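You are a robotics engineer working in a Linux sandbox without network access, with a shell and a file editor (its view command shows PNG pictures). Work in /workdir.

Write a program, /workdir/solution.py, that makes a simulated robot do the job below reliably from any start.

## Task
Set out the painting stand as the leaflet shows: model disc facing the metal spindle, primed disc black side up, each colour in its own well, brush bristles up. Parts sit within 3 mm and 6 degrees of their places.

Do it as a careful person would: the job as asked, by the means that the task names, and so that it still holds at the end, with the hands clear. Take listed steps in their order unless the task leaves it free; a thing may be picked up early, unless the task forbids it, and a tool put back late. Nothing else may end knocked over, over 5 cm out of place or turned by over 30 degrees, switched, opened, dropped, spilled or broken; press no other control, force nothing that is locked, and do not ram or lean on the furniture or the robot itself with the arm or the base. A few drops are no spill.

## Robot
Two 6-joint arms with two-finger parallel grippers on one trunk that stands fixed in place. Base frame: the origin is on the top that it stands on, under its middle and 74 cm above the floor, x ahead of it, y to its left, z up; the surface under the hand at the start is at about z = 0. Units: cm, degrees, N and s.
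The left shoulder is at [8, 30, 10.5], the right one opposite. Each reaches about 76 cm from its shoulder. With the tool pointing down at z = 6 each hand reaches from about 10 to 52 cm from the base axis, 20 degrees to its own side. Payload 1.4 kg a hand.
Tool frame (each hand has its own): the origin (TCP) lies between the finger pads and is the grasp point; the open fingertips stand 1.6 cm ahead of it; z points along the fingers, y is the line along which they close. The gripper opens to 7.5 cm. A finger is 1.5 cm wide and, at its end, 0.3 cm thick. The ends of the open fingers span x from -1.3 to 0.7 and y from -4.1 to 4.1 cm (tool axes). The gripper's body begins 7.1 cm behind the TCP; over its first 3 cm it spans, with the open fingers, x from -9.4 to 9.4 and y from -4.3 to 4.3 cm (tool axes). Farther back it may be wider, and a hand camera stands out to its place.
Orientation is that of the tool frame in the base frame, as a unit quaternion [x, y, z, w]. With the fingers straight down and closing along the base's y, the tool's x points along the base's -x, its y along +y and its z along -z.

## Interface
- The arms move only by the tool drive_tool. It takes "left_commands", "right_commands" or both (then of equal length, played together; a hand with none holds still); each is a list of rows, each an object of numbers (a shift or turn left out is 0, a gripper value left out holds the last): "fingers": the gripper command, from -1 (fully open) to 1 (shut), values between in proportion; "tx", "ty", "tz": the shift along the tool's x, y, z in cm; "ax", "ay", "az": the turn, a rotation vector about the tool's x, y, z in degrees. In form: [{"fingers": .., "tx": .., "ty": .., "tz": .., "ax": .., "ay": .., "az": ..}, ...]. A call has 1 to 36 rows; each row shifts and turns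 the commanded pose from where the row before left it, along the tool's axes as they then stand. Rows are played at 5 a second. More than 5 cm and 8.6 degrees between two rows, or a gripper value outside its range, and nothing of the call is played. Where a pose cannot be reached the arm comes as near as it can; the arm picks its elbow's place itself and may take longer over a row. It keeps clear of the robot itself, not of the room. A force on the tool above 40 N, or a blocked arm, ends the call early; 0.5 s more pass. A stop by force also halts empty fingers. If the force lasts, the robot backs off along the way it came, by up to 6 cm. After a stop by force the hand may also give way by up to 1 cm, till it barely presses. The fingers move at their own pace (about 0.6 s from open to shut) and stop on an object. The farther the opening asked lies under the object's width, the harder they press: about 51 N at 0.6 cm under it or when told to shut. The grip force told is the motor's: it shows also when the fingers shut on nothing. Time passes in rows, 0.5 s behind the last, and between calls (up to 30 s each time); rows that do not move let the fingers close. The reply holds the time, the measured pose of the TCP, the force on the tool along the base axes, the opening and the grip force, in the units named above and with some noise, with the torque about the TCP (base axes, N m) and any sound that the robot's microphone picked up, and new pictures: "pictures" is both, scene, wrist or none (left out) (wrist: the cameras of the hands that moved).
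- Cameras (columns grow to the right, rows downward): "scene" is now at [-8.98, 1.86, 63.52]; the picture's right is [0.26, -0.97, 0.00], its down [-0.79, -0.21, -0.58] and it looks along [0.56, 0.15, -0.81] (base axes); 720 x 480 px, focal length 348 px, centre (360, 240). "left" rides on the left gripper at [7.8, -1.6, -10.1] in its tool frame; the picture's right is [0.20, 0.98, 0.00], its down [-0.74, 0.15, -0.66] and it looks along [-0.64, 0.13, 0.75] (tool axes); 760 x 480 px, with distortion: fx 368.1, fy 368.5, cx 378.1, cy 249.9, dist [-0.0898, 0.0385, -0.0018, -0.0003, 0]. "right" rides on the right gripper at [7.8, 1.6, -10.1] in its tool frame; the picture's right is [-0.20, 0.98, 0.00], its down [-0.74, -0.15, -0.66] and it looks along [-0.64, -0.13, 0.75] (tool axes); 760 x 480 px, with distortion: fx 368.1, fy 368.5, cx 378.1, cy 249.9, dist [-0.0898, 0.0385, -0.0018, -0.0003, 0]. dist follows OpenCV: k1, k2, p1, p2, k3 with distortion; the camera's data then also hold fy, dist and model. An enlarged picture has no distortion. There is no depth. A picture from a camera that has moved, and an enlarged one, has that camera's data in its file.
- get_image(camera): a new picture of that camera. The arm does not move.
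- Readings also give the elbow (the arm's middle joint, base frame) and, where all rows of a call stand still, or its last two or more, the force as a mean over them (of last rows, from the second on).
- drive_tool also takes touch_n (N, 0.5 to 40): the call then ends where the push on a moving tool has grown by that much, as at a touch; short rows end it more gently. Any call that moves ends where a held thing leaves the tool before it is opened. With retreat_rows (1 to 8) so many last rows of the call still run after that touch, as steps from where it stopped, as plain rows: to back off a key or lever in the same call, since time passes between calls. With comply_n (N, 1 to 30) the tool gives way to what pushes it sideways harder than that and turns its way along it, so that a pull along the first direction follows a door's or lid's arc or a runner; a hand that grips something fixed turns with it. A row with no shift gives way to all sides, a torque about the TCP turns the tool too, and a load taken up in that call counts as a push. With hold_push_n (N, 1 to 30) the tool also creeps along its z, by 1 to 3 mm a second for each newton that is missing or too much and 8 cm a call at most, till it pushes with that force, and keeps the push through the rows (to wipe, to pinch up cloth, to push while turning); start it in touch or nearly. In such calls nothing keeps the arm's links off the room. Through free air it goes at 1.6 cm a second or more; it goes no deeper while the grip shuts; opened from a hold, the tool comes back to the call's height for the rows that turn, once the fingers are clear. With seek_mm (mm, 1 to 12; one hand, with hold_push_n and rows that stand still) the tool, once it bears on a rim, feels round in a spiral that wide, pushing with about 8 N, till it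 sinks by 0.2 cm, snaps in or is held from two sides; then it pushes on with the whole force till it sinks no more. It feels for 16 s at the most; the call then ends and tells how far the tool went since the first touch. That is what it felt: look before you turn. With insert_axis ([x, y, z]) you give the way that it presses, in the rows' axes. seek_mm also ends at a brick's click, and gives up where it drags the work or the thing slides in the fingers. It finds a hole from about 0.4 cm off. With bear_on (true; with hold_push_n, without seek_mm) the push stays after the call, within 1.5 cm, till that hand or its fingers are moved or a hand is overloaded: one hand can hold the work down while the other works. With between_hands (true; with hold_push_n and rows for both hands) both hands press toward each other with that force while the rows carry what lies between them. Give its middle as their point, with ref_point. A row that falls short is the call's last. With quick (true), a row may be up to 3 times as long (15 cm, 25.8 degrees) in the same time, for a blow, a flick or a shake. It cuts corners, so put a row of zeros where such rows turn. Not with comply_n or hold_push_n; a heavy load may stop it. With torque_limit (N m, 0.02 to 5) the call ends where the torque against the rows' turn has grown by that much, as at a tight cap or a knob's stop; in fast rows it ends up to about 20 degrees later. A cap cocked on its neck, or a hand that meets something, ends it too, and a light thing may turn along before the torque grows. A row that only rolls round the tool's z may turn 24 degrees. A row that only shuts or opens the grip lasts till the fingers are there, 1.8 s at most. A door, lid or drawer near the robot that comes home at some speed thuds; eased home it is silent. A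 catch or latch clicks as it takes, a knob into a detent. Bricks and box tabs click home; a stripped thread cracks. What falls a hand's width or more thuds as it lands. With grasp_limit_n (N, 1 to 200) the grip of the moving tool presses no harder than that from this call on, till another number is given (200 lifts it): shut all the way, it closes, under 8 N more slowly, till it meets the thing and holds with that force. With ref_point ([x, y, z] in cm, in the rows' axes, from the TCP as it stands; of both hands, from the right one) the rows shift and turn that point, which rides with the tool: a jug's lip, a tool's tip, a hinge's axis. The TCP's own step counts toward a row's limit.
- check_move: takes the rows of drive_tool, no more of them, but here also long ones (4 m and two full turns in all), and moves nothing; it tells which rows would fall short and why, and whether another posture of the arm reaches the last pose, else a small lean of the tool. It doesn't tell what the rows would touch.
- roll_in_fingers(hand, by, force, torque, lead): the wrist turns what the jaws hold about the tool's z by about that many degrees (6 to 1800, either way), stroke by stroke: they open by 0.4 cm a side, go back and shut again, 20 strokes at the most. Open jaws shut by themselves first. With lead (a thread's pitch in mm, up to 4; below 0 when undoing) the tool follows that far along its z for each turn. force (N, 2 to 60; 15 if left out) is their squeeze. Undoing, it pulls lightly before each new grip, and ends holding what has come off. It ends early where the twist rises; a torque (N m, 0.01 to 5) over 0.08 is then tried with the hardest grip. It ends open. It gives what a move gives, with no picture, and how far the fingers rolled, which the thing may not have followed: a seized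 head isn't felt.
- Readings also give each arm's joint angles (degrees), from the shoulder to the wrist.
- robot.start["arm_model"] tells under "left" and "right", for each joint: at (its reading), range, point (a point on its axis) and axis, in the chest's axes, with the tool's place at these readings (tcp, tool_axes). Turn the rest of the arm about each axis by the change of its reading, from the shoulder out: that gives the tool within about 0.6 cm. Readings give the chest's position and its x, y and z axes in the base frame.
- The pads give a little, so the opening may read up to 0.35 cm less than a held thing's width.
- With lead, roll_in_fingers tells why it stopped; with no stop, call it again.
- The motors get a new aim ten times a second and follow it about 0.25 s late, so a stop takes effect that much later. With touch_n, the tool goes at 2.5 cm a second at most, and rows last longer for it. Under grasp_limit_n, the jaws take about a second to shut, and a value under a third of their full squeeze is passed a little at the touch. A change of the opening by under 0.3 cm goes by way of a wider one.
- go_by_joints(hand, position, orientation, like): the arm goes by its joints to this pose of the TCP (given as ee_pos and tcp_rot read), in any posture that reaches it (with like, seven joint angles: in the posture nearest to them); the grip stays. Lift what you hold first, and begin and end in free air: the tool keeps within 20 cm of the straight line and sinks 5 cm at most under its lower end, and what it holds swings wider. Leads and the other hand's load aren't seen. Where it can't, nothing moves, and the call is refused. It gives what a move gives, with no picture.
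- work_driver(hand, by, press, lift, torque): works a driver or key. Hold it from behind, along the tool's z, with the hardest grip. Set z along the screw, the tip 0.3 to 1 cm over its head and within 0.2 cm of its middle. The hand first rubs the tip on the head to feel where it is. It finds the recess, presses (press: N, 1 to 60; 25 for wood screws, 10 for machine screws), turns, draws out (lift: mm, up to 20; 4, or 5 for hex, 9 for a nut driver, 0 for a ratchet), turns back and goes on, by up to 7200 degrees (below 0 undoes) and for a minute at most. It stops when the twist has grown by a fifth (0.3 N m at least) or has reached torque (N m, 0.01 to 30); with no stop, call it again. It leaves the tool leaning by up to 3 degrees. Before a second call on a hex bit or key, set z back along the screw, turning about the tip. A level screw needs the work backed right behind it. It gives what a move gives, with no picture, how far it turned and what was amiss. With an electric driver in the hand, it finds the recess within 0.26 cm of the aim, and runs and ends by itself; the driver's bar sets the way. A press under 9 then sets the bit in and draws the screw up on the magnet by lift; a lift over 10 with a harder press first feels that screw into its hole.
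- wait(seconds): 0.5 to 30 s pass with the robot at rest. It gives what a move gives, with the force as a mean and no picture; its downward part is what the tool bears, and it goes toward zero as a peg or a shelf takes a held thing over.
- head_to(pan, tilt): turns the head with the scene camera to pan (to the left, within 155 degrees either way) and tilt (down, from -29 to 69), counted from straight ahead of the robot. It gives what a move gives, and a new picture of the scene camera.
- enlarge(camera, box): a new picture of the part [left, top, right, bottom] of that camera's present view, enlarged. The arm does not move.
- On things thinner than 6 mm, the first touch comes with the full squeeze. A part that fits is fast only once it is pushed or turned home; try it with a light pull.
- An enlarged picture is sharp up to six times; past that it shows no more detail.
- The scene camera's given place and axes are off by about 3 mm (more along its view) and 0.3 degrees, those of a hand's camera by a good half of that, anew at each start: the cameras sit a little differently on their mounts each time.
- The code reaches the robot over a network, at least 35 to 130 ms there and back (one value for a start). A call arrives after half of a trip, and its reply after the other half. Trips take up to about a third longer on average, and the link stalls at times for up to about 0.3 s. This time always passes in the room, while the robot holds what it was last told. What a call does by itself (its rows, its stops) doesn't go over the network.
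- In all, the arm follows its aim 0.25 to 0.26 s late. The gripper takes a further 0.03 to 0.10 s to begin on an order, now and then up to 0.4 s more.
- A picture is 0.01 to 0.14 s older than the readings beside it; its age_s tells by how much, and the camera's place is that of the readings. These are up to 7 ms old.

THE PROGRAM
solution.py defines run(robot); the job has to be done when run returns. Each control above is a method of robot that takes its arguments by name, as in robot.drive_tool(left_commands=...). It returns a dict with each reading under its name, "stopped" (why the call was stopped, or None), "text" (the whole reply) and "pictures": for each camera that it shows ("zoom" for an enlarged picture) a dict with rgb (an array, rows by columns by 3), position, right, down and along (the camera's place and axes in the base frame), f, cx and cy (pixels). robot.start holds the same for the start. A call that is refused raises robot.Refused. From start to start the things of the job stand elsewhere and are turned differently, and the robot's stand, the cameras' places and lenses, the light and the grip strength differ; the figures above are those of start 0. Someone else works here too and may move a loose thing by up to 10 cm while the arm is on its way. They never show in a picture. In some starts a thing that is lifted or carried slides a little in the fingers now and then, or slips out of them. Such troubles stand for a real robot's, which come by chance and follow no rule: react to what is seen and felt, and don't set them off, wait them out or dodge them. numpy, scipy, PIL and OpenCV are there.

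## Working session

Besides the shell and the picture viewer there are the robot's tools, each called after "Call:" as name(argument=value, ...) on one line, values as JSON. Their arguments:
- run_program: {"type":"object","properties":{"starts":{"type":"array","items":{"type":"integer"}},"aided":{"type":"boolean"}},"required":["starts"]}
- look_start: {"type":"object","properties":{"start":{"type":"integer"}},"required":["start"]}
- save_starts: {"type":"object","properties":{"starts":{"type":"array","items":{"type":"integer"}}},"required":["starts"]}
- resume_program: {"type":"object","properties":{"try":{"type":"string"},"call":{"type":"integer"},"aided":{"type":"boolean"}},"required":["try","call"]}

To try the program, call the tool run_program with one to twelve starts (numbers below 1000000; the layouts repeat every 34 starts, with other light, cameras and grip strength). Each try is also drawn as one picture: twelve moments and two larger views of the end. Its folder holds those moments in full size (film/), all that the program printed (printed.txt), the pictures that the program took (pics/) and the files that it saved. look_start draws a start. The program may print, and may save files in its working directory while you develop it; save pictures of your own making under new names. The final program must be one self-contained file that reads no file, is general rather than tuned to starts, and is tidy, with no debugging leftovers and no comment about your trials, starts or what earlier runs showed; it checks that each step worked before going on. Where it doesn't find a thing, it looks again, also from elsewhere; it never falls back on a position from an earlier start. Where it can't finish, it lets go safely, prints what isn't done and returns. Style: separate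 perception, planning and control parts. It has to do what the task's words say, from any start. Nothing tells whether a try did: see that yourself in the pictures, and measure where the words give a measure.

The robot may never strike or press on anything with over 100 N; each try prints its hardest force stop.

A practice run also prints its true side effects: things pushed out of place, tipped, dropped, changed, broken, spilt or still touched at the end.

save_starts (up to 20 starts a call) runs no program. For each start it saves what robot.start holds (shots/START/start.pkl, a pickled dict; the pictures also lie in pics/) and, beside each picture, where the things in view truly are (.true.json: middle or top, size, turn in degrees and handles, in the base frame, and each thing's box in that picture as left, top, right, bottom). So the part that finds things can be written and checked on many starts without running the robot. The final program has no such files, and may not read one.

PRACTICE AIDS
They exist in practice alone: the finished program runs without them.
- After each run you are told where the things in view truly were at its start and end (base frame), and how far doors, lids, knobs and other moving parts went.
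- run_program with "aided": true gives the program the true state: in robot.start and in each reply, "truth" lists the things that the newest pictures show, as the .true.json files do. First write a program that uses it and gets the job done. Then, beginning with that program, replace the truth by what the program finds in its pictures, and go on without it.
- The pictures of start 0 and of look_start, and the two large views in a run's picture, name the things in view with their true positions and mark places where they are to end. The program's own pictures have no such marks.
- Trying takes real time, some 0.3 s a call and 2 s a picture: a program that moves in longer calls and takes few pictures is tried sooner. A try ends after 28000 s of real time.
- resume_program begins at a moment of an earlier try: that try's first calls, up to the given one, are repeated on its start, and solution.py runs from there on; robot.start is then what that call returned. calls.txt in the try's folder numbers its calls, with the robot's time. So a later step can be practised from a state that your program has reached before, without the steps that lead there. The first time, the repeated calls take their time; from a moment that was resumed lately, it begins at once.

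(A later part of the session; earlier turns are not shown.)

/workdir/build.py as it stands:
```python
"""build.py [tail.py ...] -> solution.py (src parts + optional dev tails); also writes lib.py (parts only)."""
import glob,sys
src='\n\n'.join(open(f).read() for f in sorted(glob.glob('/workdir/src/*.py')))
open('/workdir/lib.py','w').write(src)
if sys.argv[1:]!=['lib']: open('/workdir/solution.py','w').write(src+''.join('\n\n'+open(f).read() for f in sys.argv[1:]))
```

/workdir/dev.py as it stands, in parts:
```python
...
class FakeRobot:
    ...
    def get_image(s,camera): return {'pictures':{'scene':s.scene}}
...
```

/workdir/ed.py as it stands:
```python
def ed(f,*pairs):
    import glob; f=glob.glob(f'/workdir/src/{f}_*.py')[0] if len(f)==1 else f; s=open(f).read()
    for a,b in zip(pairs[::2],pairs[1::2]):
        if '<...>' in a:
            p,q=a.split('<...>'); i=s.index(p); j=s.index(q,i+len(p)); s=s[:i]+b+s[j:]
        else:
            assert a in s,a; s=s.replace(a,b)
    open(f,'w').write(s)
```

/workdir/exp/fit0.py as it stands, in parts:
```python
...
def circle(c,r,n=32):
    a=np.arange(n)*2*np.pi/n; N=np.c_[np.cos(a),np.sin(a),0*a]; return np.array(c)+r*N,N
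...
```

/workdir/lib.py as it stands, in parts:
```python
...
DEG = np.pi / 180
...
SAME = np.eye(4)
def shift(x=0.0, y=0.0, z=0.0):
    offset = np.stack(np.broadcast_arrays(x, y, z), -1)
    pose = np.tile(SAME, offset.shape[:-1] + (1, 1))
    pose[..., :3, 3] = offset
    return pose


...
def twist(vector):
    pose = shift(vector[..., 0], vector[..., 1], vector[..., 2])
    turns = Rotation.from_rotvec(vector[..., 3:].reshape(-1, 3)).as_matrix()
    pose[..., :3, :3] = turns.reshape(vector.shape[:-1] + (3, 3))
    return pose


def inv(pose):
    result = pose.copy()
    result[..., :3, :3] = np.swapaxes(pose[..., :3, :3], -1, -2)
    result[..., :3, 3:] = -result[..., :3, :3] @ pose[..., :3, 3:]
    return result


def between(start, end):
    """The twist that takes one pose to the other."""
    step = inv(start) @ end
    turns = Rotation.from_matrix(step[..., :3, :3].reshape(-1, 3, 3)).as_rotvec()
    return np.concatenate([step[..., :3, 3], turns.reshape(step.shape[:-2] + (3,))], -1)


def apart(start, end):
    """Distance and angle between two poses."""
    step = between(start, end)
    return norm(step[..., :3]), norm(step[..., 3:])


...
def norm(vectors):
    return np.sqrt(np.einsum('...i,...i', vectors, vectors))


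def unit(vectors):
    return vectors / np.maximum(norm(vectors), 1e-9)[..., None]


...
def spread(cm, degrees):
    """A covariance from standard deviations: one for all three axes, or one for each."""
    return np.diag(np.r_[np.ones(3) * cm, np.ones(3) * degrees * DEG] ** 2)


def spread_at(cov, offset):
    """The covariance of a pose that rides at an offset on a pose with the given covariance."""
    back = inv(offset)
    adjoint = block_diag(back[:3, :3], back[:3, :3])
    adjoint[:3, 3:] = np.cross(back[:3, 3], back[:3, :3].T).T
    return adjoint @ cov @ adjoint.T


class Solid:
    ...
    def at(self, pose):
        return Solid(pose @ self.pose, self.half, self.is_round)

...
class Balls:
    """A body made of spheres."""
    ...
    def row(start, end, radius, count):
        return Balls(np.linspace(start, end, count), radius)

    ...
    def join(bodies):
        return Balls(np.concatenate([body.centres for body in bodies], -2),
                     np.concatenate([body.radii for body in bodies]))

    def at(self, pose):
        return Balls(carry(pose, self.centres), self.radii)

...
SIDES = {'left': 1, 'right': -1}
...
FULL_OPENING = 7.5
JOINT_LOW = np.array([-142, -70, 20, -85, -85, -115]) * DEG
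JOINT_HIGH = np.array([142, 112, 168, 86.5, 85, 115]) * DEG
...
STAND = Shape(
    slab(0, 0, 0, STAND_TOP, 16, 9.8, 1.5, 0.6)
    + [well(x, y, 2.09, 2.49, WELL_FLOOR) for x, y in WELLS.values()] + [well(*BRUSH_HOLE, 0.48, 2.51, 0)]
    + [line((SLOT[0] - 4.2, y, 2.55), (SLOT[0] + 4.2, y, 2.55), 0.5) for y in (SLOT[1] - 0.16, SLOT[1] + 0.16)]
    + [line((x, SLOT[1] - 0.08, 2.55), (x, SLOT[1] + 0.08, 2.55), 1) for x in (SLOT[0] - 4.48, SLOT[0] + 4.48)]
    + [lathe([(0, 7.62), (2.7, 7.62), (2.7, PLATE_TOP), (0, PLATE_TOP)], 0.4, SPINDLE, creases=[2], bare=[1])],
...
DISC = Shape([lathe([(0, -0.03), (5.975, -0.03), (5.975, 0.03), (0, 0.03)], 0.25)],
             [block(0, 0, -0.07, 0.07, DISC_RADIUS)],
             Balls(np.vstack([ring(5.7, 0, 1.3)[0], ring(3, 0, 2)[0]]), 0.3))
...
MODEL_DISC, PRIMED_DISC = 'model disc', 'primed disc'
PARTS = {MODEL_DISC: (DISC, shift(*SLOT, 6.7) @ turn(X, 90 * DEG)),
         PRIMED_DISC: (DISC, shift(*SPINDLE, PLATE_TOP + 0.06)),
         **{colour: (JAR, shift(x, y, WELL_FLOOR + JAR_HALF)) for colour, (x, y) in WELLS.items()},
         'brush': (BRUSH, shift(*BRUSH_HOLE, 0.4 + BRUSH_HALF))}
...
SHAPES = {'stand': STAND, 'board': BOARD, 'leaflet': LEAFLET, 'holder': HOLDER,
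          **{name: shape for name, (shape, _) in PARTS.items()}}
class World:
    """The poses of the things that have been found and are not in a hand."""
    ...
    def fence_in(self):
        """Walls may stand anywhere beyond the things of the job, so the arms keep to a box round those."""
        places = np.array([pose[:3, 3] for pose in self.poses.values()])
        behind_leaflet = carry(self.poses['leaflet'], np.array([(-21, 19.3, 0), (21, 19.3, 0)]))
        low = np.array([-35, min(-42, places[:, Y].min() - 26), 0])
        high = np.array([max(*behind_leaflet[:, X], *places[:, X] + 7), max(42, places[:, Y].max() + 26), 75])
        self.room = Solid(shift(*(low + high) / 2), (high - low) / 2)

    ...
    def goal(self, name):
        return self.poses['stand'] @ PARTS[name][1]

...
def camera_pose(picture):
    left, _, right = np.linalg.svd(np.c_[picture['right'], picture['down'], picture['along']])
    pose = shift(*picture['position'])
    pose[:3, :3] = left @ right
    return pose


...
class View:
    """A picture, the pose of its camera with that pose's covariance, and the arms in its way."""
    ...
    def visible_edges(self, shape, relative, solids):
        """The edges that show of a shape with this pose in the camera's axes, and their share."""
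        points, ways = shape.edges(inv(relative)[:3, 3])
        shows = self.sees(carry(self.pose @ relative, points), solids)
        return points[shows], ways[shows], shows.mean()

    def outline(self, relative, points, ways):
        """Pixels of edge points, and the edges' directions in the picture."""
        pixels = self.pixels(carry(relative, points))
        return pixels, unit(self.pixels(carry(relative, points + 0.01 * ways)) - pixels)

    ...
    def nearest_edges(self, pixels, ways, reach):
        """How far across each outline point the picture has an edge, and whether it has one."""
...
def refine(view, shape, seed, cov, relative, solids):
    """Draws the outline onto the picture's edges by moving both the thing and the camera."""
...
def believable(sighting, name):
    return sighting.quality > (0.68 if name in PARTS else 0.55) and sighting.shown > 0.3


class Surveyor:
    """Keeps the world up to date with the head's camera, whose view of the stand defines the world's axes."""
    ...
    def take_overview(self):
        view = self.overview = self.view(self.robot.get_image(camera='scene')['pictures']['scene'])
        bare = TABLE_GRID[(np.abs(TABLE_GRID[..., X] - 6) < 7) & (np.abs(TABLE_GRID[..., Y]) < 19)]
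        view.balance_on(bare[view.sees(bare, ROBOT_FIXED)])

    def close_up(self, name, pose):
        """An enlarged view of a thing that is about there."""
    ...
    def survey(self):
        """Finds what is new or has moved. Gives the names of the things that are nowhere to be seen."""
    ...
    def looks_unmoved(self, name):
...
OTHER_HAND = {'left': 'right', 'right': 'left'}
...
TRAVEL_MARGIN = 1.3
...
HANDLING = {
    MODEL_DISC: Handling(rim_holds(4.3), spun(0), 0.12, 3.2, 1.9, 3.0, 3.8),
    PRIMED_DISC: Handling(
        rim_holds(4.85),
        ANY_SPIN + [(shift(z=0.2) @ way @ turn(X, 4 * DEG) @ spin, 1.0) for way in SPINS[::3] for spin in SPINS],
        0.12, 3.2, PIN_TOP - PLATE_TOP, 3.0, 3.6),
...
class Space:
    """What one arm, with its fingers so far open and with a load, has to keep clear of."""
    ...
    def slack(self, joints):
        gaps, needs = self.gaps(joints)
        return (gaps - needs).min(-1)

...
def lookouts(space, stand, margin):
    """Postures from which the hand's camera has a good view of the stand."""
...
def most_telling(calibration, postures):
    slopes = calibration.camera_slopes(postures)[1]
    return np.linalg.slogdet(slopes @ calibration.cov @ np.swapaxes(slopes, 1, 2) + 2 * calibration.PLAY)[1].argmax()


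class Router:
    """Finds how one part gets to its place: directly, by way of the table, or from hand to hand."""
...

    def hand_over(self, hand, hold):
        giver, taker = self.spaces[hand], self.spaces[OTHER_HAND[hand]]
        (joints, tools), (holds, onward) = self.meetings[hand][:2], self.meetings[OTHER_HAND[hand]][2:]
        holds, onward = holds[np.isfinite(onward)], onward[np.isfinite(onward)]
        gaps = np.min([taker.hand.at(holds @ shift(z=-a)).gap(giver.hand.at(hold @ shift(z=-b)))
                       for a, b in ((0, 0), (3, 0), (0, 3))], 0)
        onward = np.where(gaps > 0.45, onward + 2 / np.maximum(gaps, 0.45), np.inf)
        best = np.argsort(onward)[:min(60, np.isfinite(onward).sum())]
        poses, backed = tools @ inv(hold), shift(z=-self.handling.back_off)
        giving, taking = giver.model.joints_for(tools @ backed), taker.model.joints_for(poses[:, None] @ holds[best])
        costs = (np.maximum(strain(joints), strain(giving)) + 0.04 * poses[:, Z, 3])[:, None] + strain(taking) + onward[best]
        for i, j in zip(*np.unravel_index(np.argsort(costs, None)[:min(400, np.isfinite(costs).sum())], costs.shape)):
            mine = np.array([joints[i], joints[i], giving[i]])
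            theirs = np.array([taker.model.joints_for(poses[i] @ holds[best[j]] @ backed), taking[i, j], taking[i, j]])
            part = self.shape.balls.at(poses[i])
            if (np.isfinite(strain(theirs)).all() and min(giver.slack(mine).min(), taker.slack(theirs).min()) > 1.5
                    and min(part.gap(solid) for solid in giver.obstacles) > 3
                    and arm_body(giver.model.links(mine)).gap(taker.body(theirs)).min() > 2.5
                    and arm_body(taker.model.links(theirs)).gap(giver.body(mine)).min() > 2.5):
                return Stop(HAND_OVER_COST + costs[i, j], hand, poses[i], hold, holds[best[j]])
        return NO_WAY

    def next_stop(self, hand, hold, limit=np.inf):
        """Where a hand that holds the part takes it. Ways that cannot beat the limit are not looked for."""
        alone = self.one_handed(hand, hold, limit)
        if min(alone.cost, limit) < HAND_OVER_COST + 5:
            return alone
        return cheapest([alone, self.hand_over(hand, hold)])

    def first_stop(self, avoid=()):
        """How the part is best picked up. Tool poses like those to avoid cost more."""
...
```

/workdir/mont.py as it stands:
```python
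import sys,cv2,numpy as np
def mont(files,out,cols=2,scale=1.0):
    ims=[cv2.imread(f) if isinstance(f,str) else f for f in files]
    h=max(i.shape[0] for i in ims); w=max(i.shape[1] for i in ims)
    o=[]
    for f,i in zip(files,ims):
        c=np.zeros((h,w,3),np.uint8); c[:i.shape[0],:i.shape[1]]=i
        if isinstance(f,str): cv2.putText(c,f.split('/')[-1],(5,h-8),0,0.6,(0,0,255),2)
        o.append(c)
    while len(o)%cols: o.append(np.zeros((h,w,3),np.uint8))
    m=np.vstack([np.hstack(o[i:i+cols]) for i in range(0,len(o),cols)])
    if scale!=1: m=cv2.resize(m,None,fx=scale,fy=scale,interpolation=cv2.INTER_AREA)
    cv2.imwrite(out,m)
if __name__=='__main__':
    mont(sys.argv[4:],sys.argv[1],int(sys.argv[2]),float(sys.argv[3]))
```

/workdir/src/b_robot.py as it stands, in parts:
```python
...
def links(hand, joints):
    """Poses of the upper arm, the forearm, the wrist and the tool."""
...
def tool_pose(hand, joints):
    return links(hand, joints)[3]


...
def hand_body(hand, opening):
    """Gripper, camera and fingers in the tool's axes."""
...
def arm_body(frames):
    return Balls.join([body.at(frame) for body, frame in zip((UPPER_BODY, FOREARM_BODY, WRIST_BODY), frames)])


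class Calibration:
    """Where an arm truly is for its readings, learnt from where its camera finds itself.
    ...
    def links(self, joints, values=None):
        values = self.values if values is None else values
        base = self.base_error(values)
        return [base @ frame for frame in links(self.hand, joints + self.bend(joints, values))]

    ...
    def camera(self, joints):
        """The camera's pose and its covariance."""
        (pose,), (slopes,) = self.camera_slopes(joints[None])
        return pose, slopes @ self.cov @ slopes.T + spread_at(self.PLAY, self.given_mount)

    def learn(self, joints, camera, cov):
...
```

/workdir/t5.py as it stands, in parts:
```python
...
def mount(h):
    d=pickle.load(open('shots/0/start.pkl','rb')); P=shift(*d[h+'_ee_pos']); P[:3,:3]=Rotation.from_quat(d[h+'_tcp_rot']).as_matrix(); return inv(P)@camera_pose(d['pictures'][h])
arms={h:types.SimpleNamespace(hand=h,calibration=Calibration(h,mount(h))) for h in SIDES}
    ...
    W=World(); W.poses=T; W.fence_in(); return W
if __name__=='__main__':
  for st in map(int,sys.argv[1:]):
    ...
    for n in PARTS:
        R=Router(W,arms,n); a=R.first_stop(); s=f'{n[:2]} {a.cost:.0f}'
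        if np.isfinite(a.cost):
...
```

```bash
cd /workdir && cat > src/g_control.py <<'E'
# ======================================================================================
# Control
# ======================================================================================

ROW_KEYS = ('tx', 'ty', 'tz', 'ax', 'ay', 'az')
ROWS_PER_CALL = 36
MOST_LEAD = 1.0 * DEG


class Setback(Exception):
    """A step did not work out. The job looks again and goes on from what it finds."""


class Arm:
    """One arm: its readings, what it holds, and its moves. Tool poses are true ones, in the world's axes."""

    def __init__(self, robot, hand):
        self.robot, self.hand = robot, hand
        self.joints = self.width = self.part = self.hold = None
        self.read(robot.start)
        self.command = tool_pose(hand, self.joints)
        self.calibration = Calibration(hand, inv(self.command) @ camera_pose(robot.start['pictures'][hand]))
        # The lead makes up for the joints' friction, the drift for what the calibration misses nearby.
        self.lead, self.drift = np.zeros(6), SAME

    def read(self, reply):
        pose = shift(*reply[f'{self.hand}_ee_pos'])
        pose[:3, :3] = Rotation.from_quat(reply[f'{self.hand}_tcp_rot']).as_matrix()
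        self.joints, self.width = joints_for(self.hand, pose), reply[f'{self.hand}_width']

    @property
    def tool(self):
        return self.drift @ self.calibration.links(self.joints)[3]

    def body(self):
        return Balls.join([arm_body(self.calibration.links(self.joints)), hand_body(self.hand, self.width).at(self.tool)])

    def load(self):
        """The solids of the part in the fingers."""
        return [solid.at(self.tool @ inv(self.hold)) for solid in SHAPES[self.part].solids] if self.part else []

    def joints_for(self, tool):
        return self.calibration.joints_for(inv(self.drift) @ tool)

    def send(self, rows):
        reply = self.robot.drive_tool(**{f'{self.hand}_commands': rows})
        self.read(reply)
        distance, angle = apart(self.command, tool_pose(self.hand, self.joints))
        if reply['stopped'] or distance > 2 or angle > 6 * DEG:
            self.command, self.lead = tool_pose(self.hand, self.joints), np.zeros(6)
            raise Setback(reply['stopped'] or f'the {self.hand} arm fell short')

    def play(self, postures, rest=0):
        poses = tool_pose(self.hand, np.vstack([postures] + [postures[-1]] * rest))
        for chunk in np.array_split(poses, np.ceil(len(poses) / ROWS_PER_CALL)):
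            steps = between(np.array([self.command, *chunk[:-1]]), chunk) / np.repeat([1, DEG], 3)
            self.command = chunk[-1]
            self.send([dict(zip(ROW_KEYS, step)) for step in steps.tolist()])

    def follow(self, path):
        """Goes through the postures of a path, starting and ending gently."""
        self.lead, self.drift = np.zeros(6), SAME
        fine = np.vstack([np.linspace(a, b, 300) for a, b in zip([self.joints, *path], path)])
        poses = tool_pose(self.hand, fine)
        distances, angles = apart(poses[:-1], poses[1:])
        swings = np.abs(np.diff(fine, axis=0)).max(1)
        progress = np.r_[0, np.cumsum(np.max([distances / 3.5, angles / (7 * DEG), swings / (8 * DEG)], 0))]
        paces = np.r_[0.3, 0.6, np.ones(int(progress[-1])), 0.5, 0.2]
        marks = np.cumsum(paces) / paces.sum() * progress[-1]
        self.play(np.transpose([np.interp(marks, progress, joint) for joint in fine.T]), rest=1)

    def glide(self, tool, pace=1.0):
        """Moves the tool along a straight line, by at most the pace in each row."""
        step = between(self.tool, tool)
        count = int(max(norm(step[:3]), norm(step[3:]) / (3 * DEG)) / pace) + 1
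        postures = self.joints_for(self.tool @ twist(np.linspace(step / count, step, count)))
        self.play(np.clip(postures + self.lead, JOINT_LOW - 1.4 * DEG, JOINT_HIGH + 1.4 * DEG))

    def settle(self, tool, tolerance, pace=1.0):
        """Glides there, and leads the joints until the tool is within the tolerance."""
        for _ in range(5):
            self.glide(tool, pace)
            distance, angle = apart(self.tool, tool)
            if distance + 4 * angle < tolerance:
                return
            self.lead = np.clip(self.lead + self.joints_for(tool) - self.joints, -MOST_LEAD, MOST_LEAD)

    def fingers_to(self, opening):
        self.send([{'fingers': 1 - 2 * opening / FULL_OPENING}] * 2)
E
cat > src/h_job.py <<'E'
# ======================================================================================
# The job
# ======================================================================================

RAISED = np.array([0, -10, 90, 70, 0, 0]) * DEG
PARKED = np.array([0, -35, 105, 20, 0, 0]) * DEG
# Other ways to look for a missing thing: the left arm's posture (the right one's mirrors it) and the head's pan.
OTHER_LOOKS = [((-35, 0, 75, 40, 0, 0), 0), ((0, 0, 75, 60, 0, 0), -25), ((0, -35, 105, 20, 0, 0), 25)]
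MIRROR = {'left': np.ones(6), 'right': np.array([-1, 1, 1, 1, -1, -1])}
FIXED = spread(0.005, 0.01)
SLIDE = spread((0.4, 0.03, 0.4), (0.6, 5, 0.6))
PLACE_TOLERANCE, ANGLE_TOLERANCE = 0.3, 6 * DEG
CALIBRATION_VIEWS, TRIES_PER_PART = 7, 10


def squared_up(hold, shape):
    """The hold once the pads have pushed the part to lie flat between them."""
    part = inv(hold)
    axis = part[:3, Z]
    flat = np.sign(axis[Y]) * SAME[Y, :3] if shape is DISC else unit(axis * (1, 0, 1))
    part = twist(np.r_[0, 0, 0, np.cross(axis, flat)]) @ part
    part[Y, 3] = 0
    return inv(part)


class Job:
    def __init__(self, robot):
        self.robot, self.world = robot, World()
        self.arms = {hand: Arm(robot, hand) for hand in SIDES}
        self.surveyor = Surveyor(robot, self.world, self.arms.values())
        self.calibrated, self.failed_grips = set(), []

    # ---- Moving about

    def space(self, arm, opening=None):
        other = self.arms[OTHER_HAND[arm.hand]]
        load = SHAPES[arm.part].balls.at(inv(arm.hold)) if arm.part else None
        return Space(arm, self.world.room, self.world.solids() + [other.body()] + other.load(), opening or arm.width, load)

    def travel(self, arm, joints, margin=TRAVEL_MARGIN):
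        if np.abs(joints - arm.joints).max() > 1.5 * DEG:
            path = self.space(arm).path(arm.joints, joints, margin)
            if path is None:
                raise Setback(f'the {arm.hand} arm has no free path')
            arm.follow(path[1:])

    def park(self):
        for arm in sorted(self.arms.values(), key=lambda arm: arm.part is not None):
            self.travel(arm, PARKED)

    # ---- Looking

    def look_around(self, wanted):
        """Surveys the table; while a wanted thing is missing, also with the arms and the head elsewhere."""
        self.park()
        missing = self.surveyor.survey()
        pan, tilt = self.robot.start['head pan, tilt']
        for posture, aside in OTHER_LOOKS:
            if set(missing) & set(wanted):
                for arm in self.arms.values() if self.world.room else ():
                    joints = np.array(posture) * DEG * MIRROR[arm.hand]
                    if self.space(arm).slack(joints[None])[0] > 3:
                        self.travel(arm, joints, 3)
                if aside:
                    self.robot.head_to(pan=pan + aside, tilt=tilt)
                missing = self.surveyor.survey(missing)
                if aside:
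                    self.robot.head_to(pan=pan, tilt=tilt)
                    self.surveyor.take_overview()
        self.park()
        return missing

    def hand_view(self, arm):
        picture = self.robot.get_image(camera=arm.hand)['pictures'][arm.hand]
        arm.drift = SAME
        return View(picture, *arm.calibration.camera(arm.joints), [each.body() for each in self.arms.values()])

    def take_bearings(self, arm, view):
        """Finds the hand's true pose from its view of the stand. Tells whether the stand shows where it should."""
        stand, solids = self.world.poses['stand'], self.world.solids(['stand']) + arm.load()
        sighting = locate(view, STAND, [stand], FIXED, solids)
        if sighting.quality < 0.65 or sighting.shown < 0.1:
            return False
        unbiased = view.from_pose(sighting.camera, spread(2, 5))
        alone = refine(unbiased, STAND, stand, FIXED, inv(sighting.camera) @ stand, solids)
        arm.calibration.learn(arm.joints, alone.camera, alone.camera_cov)
        arm.drift = sighting.camera @ inv(arm.calibration.camera(arm.joints)[0])
        return True

    def calibrate(self, arm):
        postures = lookouts(self.space(arm), self.world.poses['stand'], 3.5)
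        while len(arm.calibration.sightings) < CALIBRATION_VIEWS:
            if not len(postures):
                raise Setback(f'the {arm.hand} hand does not see the stand')
            best = most_telling(arm.calibration, postures)
            self.travel(arm, postures[best], 3)
            postures = np.delete(postures, best, 0)
            if not self.take_bearings(arm, self.hand_view(arm)):
                self.look_around(['stand'])
        self.travel(arm, PARKED, 2)

    def measure_hold(self, arm, hand_view):
        """Finds how the part sits in the fingers, with the hand's camera and then with the head's."""
        name, tool, solids = arm.part, arm.tool, self.world.solids()
        pose, cov, seen = tool @ inv(arm.hold), spread_at(SLIDE, inv(arm.hold)), False
        hand_view = hand_view.from_pose(tool @ arm.calibration.mount, spread(0.07, 0.15))
        head_view = self.surveyor.close_up(name, pose)
        head_view = head_view.from_pose(head_view.pose, spread_at(spread(0.08, 0.2), inv(tool) @ head_view.pose))
        for view in (hand_view, head_view):
            sighting = locate(view, SHAPES[name], [pose], cov, solids)
            if sighting.quality > 0.65 and sighting.shown > 0.2:
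                pose, cov, seen = sighting.pose, sighting.cov + spread(0.02, 0.1), True
                arm.drift = view.pose @ inv(sighting.camera) @ arm.drift
        if not seen:
            raise Setback(f'the {name} does not show in the fingers')
        arm.hold = inv(pose) @ tool

    def in_place(self, name):
        if name not in self.world.poses or 'stand' not in self.world.poses:
            return False
        offset = inv(self.world.goal(name)) @ self.world.poses[name]
        return norm(offset[:3, 3]) < 2 * PLACE_TOLERANCE and offset[Z, Z] > np.cos(ANGLE_TOLERANCE)

    # ---- Handling

    def grip(self, arm, name, pose, hold):
        """Goes to the part, finds it anew from close by, and shuts the fingers on it."""
        handling, backed = HANDLING[name], shift(z=-HANDLING[name].back_off)
        arm.fingers_to(handling.opening)
        self.travel(arm, arm.calibration.joints_for(pose @ hold @ backed))
        view = self.hand_view(arm)
        sighting = locate(view, SHAPES[name], [pose], spread(0.2, (2, 2, 0)), self.world.solids([name]))
        if not believable(sighting, name):
            raise Setback(f'the {name} is not where it was')
        pose, arm.drift = sighting.pose, sighting.camera @ inv(view.pose)
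        arm.glide(pose @ hold @ backed @ shift(z=1))
        arm.settle(pose @ hold, 0.15)
        arm.fingers_to(0)
        if not -0.4 < arm.width - handling.width < 0.3:
            self.failed_grips.append(arm.tool)
            self.let_go(arm, handling)
            raise Setback(f'the fingers missed the {name}')
        arm.part, arm.hold = name, squared_up(inv(pose) @ arm.tool, SHAPES[name])
        self.world.poses.pop(name, None)

    @staticmethod
    def let_go(arm, handling):
        arm.part = None
        arm.fingers_to(handling.opening)
        arm.glide(arm.tool @ shift(z=-handling.back_off))

    def pick_up(self, name):
        stop = Router(self.world, self.arms, name).first_stop(self.failed_grips)
        if stop.cost == np.inf:
            raise Setback(f'no hand can bring the {name} to its place')
        arm = self.arms[stop.hand]
        self.grip(arm, name, stop.pose, stop.hold)
        arm.glide(shift(z=HANDLING[name].lift) @ arm.tool)

    def hand_over(self, giver, stop):
        name, taker = giver.part, self.arms[OTHER_HAND[giver.hand]]
        self.travel(giver, giver.calibration.joints_for(stop.pose @ stop.hold))
        self.measure_hold(giver, self.hand_view(giver))
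        if not np.all(np.less(apart(inv(giver.hold), inv(stop.hold)), (0.3, 3 * DEG))):
            return
        self.grip(taker, name, giver.tool @ inv(giver.hold), stop.partner)
        self.let_go(giver, HANDLING[name])
        self.travel(giver, PARKED)

    def put_down(self, arm, stop):
        name, handling = arm.part, HANDLING[arm.part]
        at_goal = apart(stop.pose, self.world.goal(name))[0] < 1
        depth = handling.depth * at_goal
        self.travel(arm, arm.calibration.joints_for(shift(z=handling.lift) @ stop.pose @ stop.hold))
        view = self.hand_view(arm)
        if not self.take_bearings(arm, view) and at_goal:
            self.surveyor.take_overview()
            if not self.surveyor.looks_unmoved('stand'):
                raise Setback('the stand is not where it was')
        self.measure_hold(arm, view)
        if not np.all(np.less(apart(inv(arm.hold), inv(stop.hold)), (0.3, 3 * DEG))):
            return
        seat = stop.pose @ arm.hold
        arm.settle(shift(z=depth + 0.9) @ seat, 0.15)
        arm.settle(shift(z=depth + 0.3) @ seat, 0.06, 0.4)
        for height in [*np.arange(depth - 0.5, 0.2, -0.7), -0.05]:
            arm.glide(shift(z=height) @ seat, 0.3)
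            if arm.tool[Z, 3] - seat[Z, 3] > height + 0.35:
                arm.glide(shift(z=handling.lift) @ seat)
                raise Setback(f'the {name} met something on its way down')
        self.world.poses[name] = arm.tool @ inv(arm.hold)
        self.let_go(arm, handling)

    def holder_of(self, name):
        for arm in self.arms.values():
            if arm.part and arm.width < HANDLING[arm.part].width - 0.5:
                arm.part = None
        return next((arm for arm in self.arms.values() if arm.part == name), None)

    def move(self, name):
        """Takes the part up and carries it until it is put down, at its place or on the way there."""
        if not self.holder_of(name):
            self.pick_up(name)
        for _ in range(TRIES_PER_PART):
            arm = self.holder_of(name)
            if not arm:
                return
            stop = Router(self.world, self.arms, name).next_stop(arm.hand, arm.hold)
            if stop.cost == np.inf:
                raise Setback(f'the {name} cannot be brought on as it is held')
            (self.put_down if stop.partner is None else self.hand_over)(arm, stop)

    # ---- The whole

    def prepare(self):
        for arm in self.arms.values():
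            kept = arm.joints * (1, 0, 0, 0, 0, 1)
            arm.follow([RAISED + kept, PARKED + kept, PARKED])
        if {'stand', 'leaflet'} & set(self.look_around(['stand', 'leaflet', 'holder'])):
            raise Setback('the stand or its leaflet is nowhere to be seen')
        self.world.fence_in()
        self.look_around(SHAPES)
        for arm in self.arms.values():
            self.calibrate(arm)

    def set_out(self):
        tries = dict.fromkeys(PARTS, 0)
        while True:
            missing = self.look_around(SHAPES)
            name = next((name for name in PARTS if not self.in_place(name) and name not in missing
                         and tries[name] < TRIES_PER_PART), None)
            if name is None or 'stand' in missing:
                return
            tries[name] += 1
            try:
                self.move(name)
            except Setback as setback:
                print(f'Trying again: {setback}')


def run(robot):
    job = Job(robot)
    try:
        job.prepare()
        job.set_out()
    except Setback as setback:
        print(f'Stopped: {setback}')
    undone = [name for name in PARTS if not job.in_place(name)]
    print('Not in place: ' + ', '.join(undone) if undone else 'The stand is set out.')
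E
python3 - <<'E'
from ed import ed
ed('d',"    def pixels(self, points):",'''    def from_pose(self, pose, cov):
        """The same picture with another estimate of its camera."""
        view = copy(self)
        view.pose, view.cov, view.cover = pose, cov, [body.at(pose @ inv(self.pose)) for body in self.cover]
        return view

    def pixels(self, points):''')
ed('a',"from functools","from copy import copy\nfrom functools")
ed('e',"def survey(self):","def survey(self, names=tuple(SHAPES)):","stale = [name for name in SHAPES if","stale = [name for name in names if")
E
cat > tail.py <<'E'
import time as _t, pickle as _pk, traceback as _tb
np.set_printoptions(precision=2,suppress=True,linewidth=200)
TRIES_PER_PART=3
_S=dict(n=0,t=0,depth=0,k=0,truth={},t0=_t.time()); _F=open('log.txt','w')
def _log(*a): print(f"{_S['n']:3d} {_S['t']:5.0f}"+' '*_S['depth'],*a,file=_F,flush=True)
def _tw(a,b): return between(a,b)/np.repeat([1,DEG],3)
class _Robot:
    def __init__(s,r): s.r=r; s.start=r.start; s.Refused=r.Refused
    def __getattr__(s,m):
        def f(**k):
            r=getattr(s.r,m)(**k); _S['n']+=1; _S['t']=r.get('t',_S['t']); _S['last']=r
            if r.get('stopped') or 'out of reach' in r.get('text','') or 'sound' in r.get('text',''): _log('REPLY',[l for l in r['text'].split('\n') if not l.startswith(('left_','right_','chest','head','truth','t:'))])
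            for t in r.get('truth') or []:
                o=_S['truth'].get(t['name']); c=np.r_[t['centre'],t['tilt']/20]
                if o is not None and norm(o-c)>.15: _log('   truth',t['name'],t['centre'],t['yaw'],t['tilt'])
                if o is None or norm(o-c)>.15: _S['truth'][t['name']]=c
            return r
        return f
def _wrap(cls,name,before=None,after=None):
    o=getattr(cls,name)
    def f(*a,**k):
        if before: _log(name,*before(*a,**k))
        _S['depth']+=1
        try: r=o(*a,**k)
        except Setback as e:
            if not hasattr(e,'told'): e.told=1; _log('SETBACK',e)
            raise
        finally: _S['depth']-=1
        if after: _log(name,'->',*after(r,*a,**k))
        return r
    setattr(cls,name,f)
def _stop(r,*a,**k): return [f'{r.cost:.1f}',r.hand,'' if r.pose is None else r.pose[:3,3],'handover'*(r.partner is not None)]
_wrap(Job,'move',lambda s,n:[n,f"======== real {_t.time()-_S['t0']:.0f}"]); _wrap(Job,'calibrate',lambda s,a:[a.hand],lambda r,s,a:[a.calibration.values/a.calibration.PRIOR])
_wrap(Job,'grip',lambda s,a,*b:[a.hand],lambda r,s,a,*b:['width',a.width]); _wrap(Job,'put_down',lambda s,a,*b:[a.hand]); _wrap(Job,'hand_over',lambda s,a,*b:[a.hand])
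_wrap(Job,'measure_hold',lambda s,a,*b:[_S.update(h=a.hold) or '',a.width],lambda r,s,a,*b:['slid',_tw(SAME,inv(a.hold)@_S['h']),'drift',_tw(inv(a.drift)@a.tool,a.tool)])
_wrap(Router,'first_stop',None,_stop); _wrap(Surveyor,'survey',None,lambda r,s,*a:['missing',r])
_wrap(Surveyor,'find',None,lambda r,s,n,*a:[n]+([s.world.poses[n][:3,3],s.world.poses[n][:3,2]]+(['off',(inv(s.world.goal(n))@s.world.poses[n])[:3,3]] if n in PARTS and apart(s.world.goal(n),s.world.poses[n])[0]<3 else []) if n in s.world.poses else [None]))
_wrap(Arm,'follow',None,lambda r,a,p:[a.hand,len(p),np.degrees(a.joints).round(),'lag',(tool_pose(a.hand,a.joints)-a.command)[:3,3],a.width])
_wrap(Arm,'glide',None,lambda r,a,t,*b:[t[:3,3],'err',(a.tool-t)[:3,3],f'{apart(a.tool,t)[1]/DEG:.1f}','F',_S['last'][a.hand+'_force'],a.width])
_oloc=locate
def locate(view,shape,seeds,cov,solids=()):
    r=_oloc(view,shape,seeds,cov,solids); n=[k for k,v in SHAPES.items() if v is shape][0]; n={'white':'jar',MODEL_DISC:'disc'}.get(n,n); _S['k']+=1
    _log(f"loc{_S['k']} {n} {'hand' if view.distortion is not None else 'head'} q {r.quality:.2f} sh {r.shown:.2f} obj %.2f %.1f cam %.2f %.1f"%tuple(np.r_[apart(seeds[0],r.pose),apart(view.pose,r.camera)]/[1,DEG,1,DEG]))
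    im=view.rgb[:,:,::-1].copy(); rel=inv(r.camera)@r.pose; p,w,_=view.visible_edges(shape,rel,solids)
    if len(p):
        u,t=view.outline(rel,p,w); off,ok=view.nearest_edges(u,t,3)
        for a,o in zip(u,ok&(abs(off)<1.4)): cv2.circle(im,tuple((a*4).round().astype(int).tolist()),5,(0,255,0) if o else (0,0,255),-1,cv2.LINE_AA,2)
    _pk.dump((_S['k'],_S['n'],cv2.imencode('.jpg',im,[1,80])[1],dict(pose=view.pose,cov=view.cov,cover=[vars(b) for b in view.cover],seeds=np.array(seeds),prior=cov,solids=[vars(b) for b in solids],shape=n)),_L); _L.flush()
    return r
_L=open('locs.pkl','wb'); _orun=run
def run(robot):
    try: _orun(_Robot(robot))
    except Exception: _log(_tb.format_exc()); raise
    _log('END real',round(_t.time()-_S['t0']),'cpu',round(_t.process_time()))
E
cat > locs.py <<'E'
"""locs.py RUNDIR k k k -> v/m.png with the overlays of these locate calls"""
import pickle,sys,cv2,glob
from mont import mont
def load(d):
    f=open(sorted(glob.glob(f'/workdir/runs/*{d}/locs.pkl'))[-1],'rb'); L={}
    try:
        while True: e=pickle.load(f); L[e[0]]=e
    except EOFError: return L
if __name__=='__main__':
    L=load(sys.argv[1]); ims=[cv2.putText(cv2.imdecode(L[int(k)][2],1),k,(5,25),0,.9,(255,0,0),2) for k in sys.argv[2:]]
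    mont(ims,'/workdir/v/m.png',min(len(ims),2 if len(ims)<5 else 3),1 if len(ims)<5 else .8)
E
python3 build.py tail.py
```

```text
(no output)
```

Call:
run_program(starts=[0,23], aided=true)

```text
start 0: the program ran to its end; ended at 1192 s after 1068 calls; force stops 0; side effects: ps brush is still touched; ps green was dropped, not set down; ps white was dropped, not set down; ps red was dropped, not set down; picture: runs/008_start0/film.png
truly, at the start (base frame, cm): painting stand middle [32.0, 15.7, 4.9], turned -90.0 degrees; model flower disc middle [34.9, 41.9, 7.0], turned -85.0 degrees; primed black disc middle [27.9, 41.3, 7.0], turned -85.0 degrees; white paint jar middle [11.5, -5.1, 2.3], turned 61.0 degrees; blue paint jar middle [12.9, -12.9, 2.3], turned -81.0 degrees; green paint jar middle [14.0, 19.3, 2.3], turned -57.0 degrees; violet paint jar middle [25.6, -27.2, 2.8], turned -17.0 degrees; red paint jar middle [41.6, -21.5, 3.2], turned 92.0 degrees; yellow paint jar middle [37.9, -27.8, 2.8], turned 107.0 degrees; blue flat brush middle [40.6, -12.0, 9.9], turned -92.0 degrees; twin disc holder middle [31.1, 41.6, 1.6], turned -85.0 degrees; painting stand leaflet middle [58.8, 27.5, 13.3], turned -95.0 degrees; paint jar board middle [32.7, -15.3, 1.8], turned -92.0 degrees
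truly, at the end (base frame, cm): painting stand middle [32.0, 15.7, 4.9], turned -90.0 degrees; model flower disc middle [39.5, 24.5, 6.9], turned -90.0 degrees; primed black disc middle [29.2, 23.6, 8.6], turned -70.0 degrees; blue paint jar middle [38.4, 3.4, 3.7], turned -21.0 degrees; green paint jar middle [28.6, -30.6, 2.3], turned -19.0 degrees; violet paint jar middle [32.0, 3.4, 3.7], turned 49.0 degrees; red paint jar middle [36.6, 33.8, 4.1], turned 16.0 degrees; yellow paint jar middle [25.7, 3.3, 3.7], turned 26.0 degrees; blue flat brush middle [39.1, -30.2, 39.5], turned -123.0 degrees; painting stand leaflet middle [58.8, 27.5, 13.3], turned -95.0 degrees; twin disc holder middle [31.1, 41.6, 1.6], turned -85.0 degrees; paint jar board middle [32.7, -15.3, 1.8], turned -92.0 degrees
Trying again: the white met something on its way down
Trying again: the white met something on its way down
Trying again: the white met something on its way down
Trying again: the green met something on its way down
Trying again: the green met something on its way down
Trying again: the green met something on its way down
Trying again: the right arm fell short
Trying again: the right arm fell short
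Trying again: the stand is not where it was
Trying again: the stand is not where it was
Trying again: the stand is not where it was
Not in place: white, green, red, brush

start 23: the program ran to its end; ended at 489 s after 330 calls; force stops 0; side effects: ps violet is still touched; picture: runs/008_start23/film.png
truly, at the start (base frame, cm): painting stand middle [32.3, -16.0, 4.9], turned -90.0 degrees; model flower disc middle [34.5, 9.9, 7.0], turned -95.0 degrees; primed black disc middle [27.5, 10.5, 7.0], turned -95.0 degrees; white paint jar middle [12.0, -59.8, 2.3], turned 52.0 degrees; blue paint jar middle [17.8, -51.0, 2.3], turned 162.0 degrees; green paint jar middle [44.9, -65.0, 2.3], turned -1.0 degrees; violet paint jar middle [31.6, -50.3, 3.2], turned -117.0 degrees; red paint jar middle [37.0, -36.8, 3.2], turned -146.0 degrees; yellow paint jar middle [40.2, -54.3, 3.2], turned -67.0 degrees; blue flat brush middle [40.4, -42.9, 9.9], turned -90.0 degrees; twin disc holder middle [30.8, 10.2, 1.6], turned -95.0 degrees; paint jar board middle [32.6, -46.5, 1.8], turned -90.0 degrees; brush box middle [27.0, -92.3, 1.0], turned 1.0 degrees; red tub middle [24.6, -99.7, 1.8], turned -87.0 degrees; painting stand leaflet middle [58.0, -9.7, 13.3], turned -103.0 degrees
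truly, at the end (base frame, cm): painting stand middle [32.3, -16.0, 4.9], turned -90.0 degrees; model flower disc middle [39.8, -7.3, 6.9], turned -90.0 degrees; primed black disc middle [29.5, -8.2, 8.6], turned -34.0 degrees; white paint jar middle [38.8, -21.8, 3.7], turned 157.0 degrees; blue paint jar middle [31.7, -27.6, 4.4], turned 2.0 degrees; green paint jar middle [32.3, -21.8, 3.7], turned 60.0 degrees; violet paint jar middle [39.9, -30.2, 38.7], turned -86.0 degrees; red paint jar middle [37.0, -36.8, 3.2], turned -145.0 degrees; yellow paint jar middle [40.2, -54.3, 3.2], turned -67.0 degrees; blue flat brush middle [40.4, -42.9, 9.9], turned -90.0 degrees; painting stand leaflet middle [58.0, -9.7, 13.3], turned -103.0 degrees; paint jar board middle [32.6, -46.5, 1.8], turned -90.0 degrees
Trying again: the primed disc met something on its way down
Trying again: the white is not where it was
Trying again: the blue met something on its way down
Trying again: the blue met something on its way down
Trying again: the blue met something on its way down
Trying again: the green met something on its way down
Trying again: the right arm fell short
Stopped: the right arm fell short
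Not in place: blue, violet, red, yellow, brush
```

```bash
cd /workdir && wc -l src/*.py tail.py && ls runs | tail -5
```

```text
  177 src/a_geometry.py
  153 src/b_robot.py
  174 src/c_things.py
  187 src/d_fitting.py
  179 src/e_survey.py
  270 src/f_planning.py
   89 src/g_control.py
  249 src/h_job.py
   54 tail.py
 1532 total
007_start59
007_start60
007_start66
008_start0
008_start23
```

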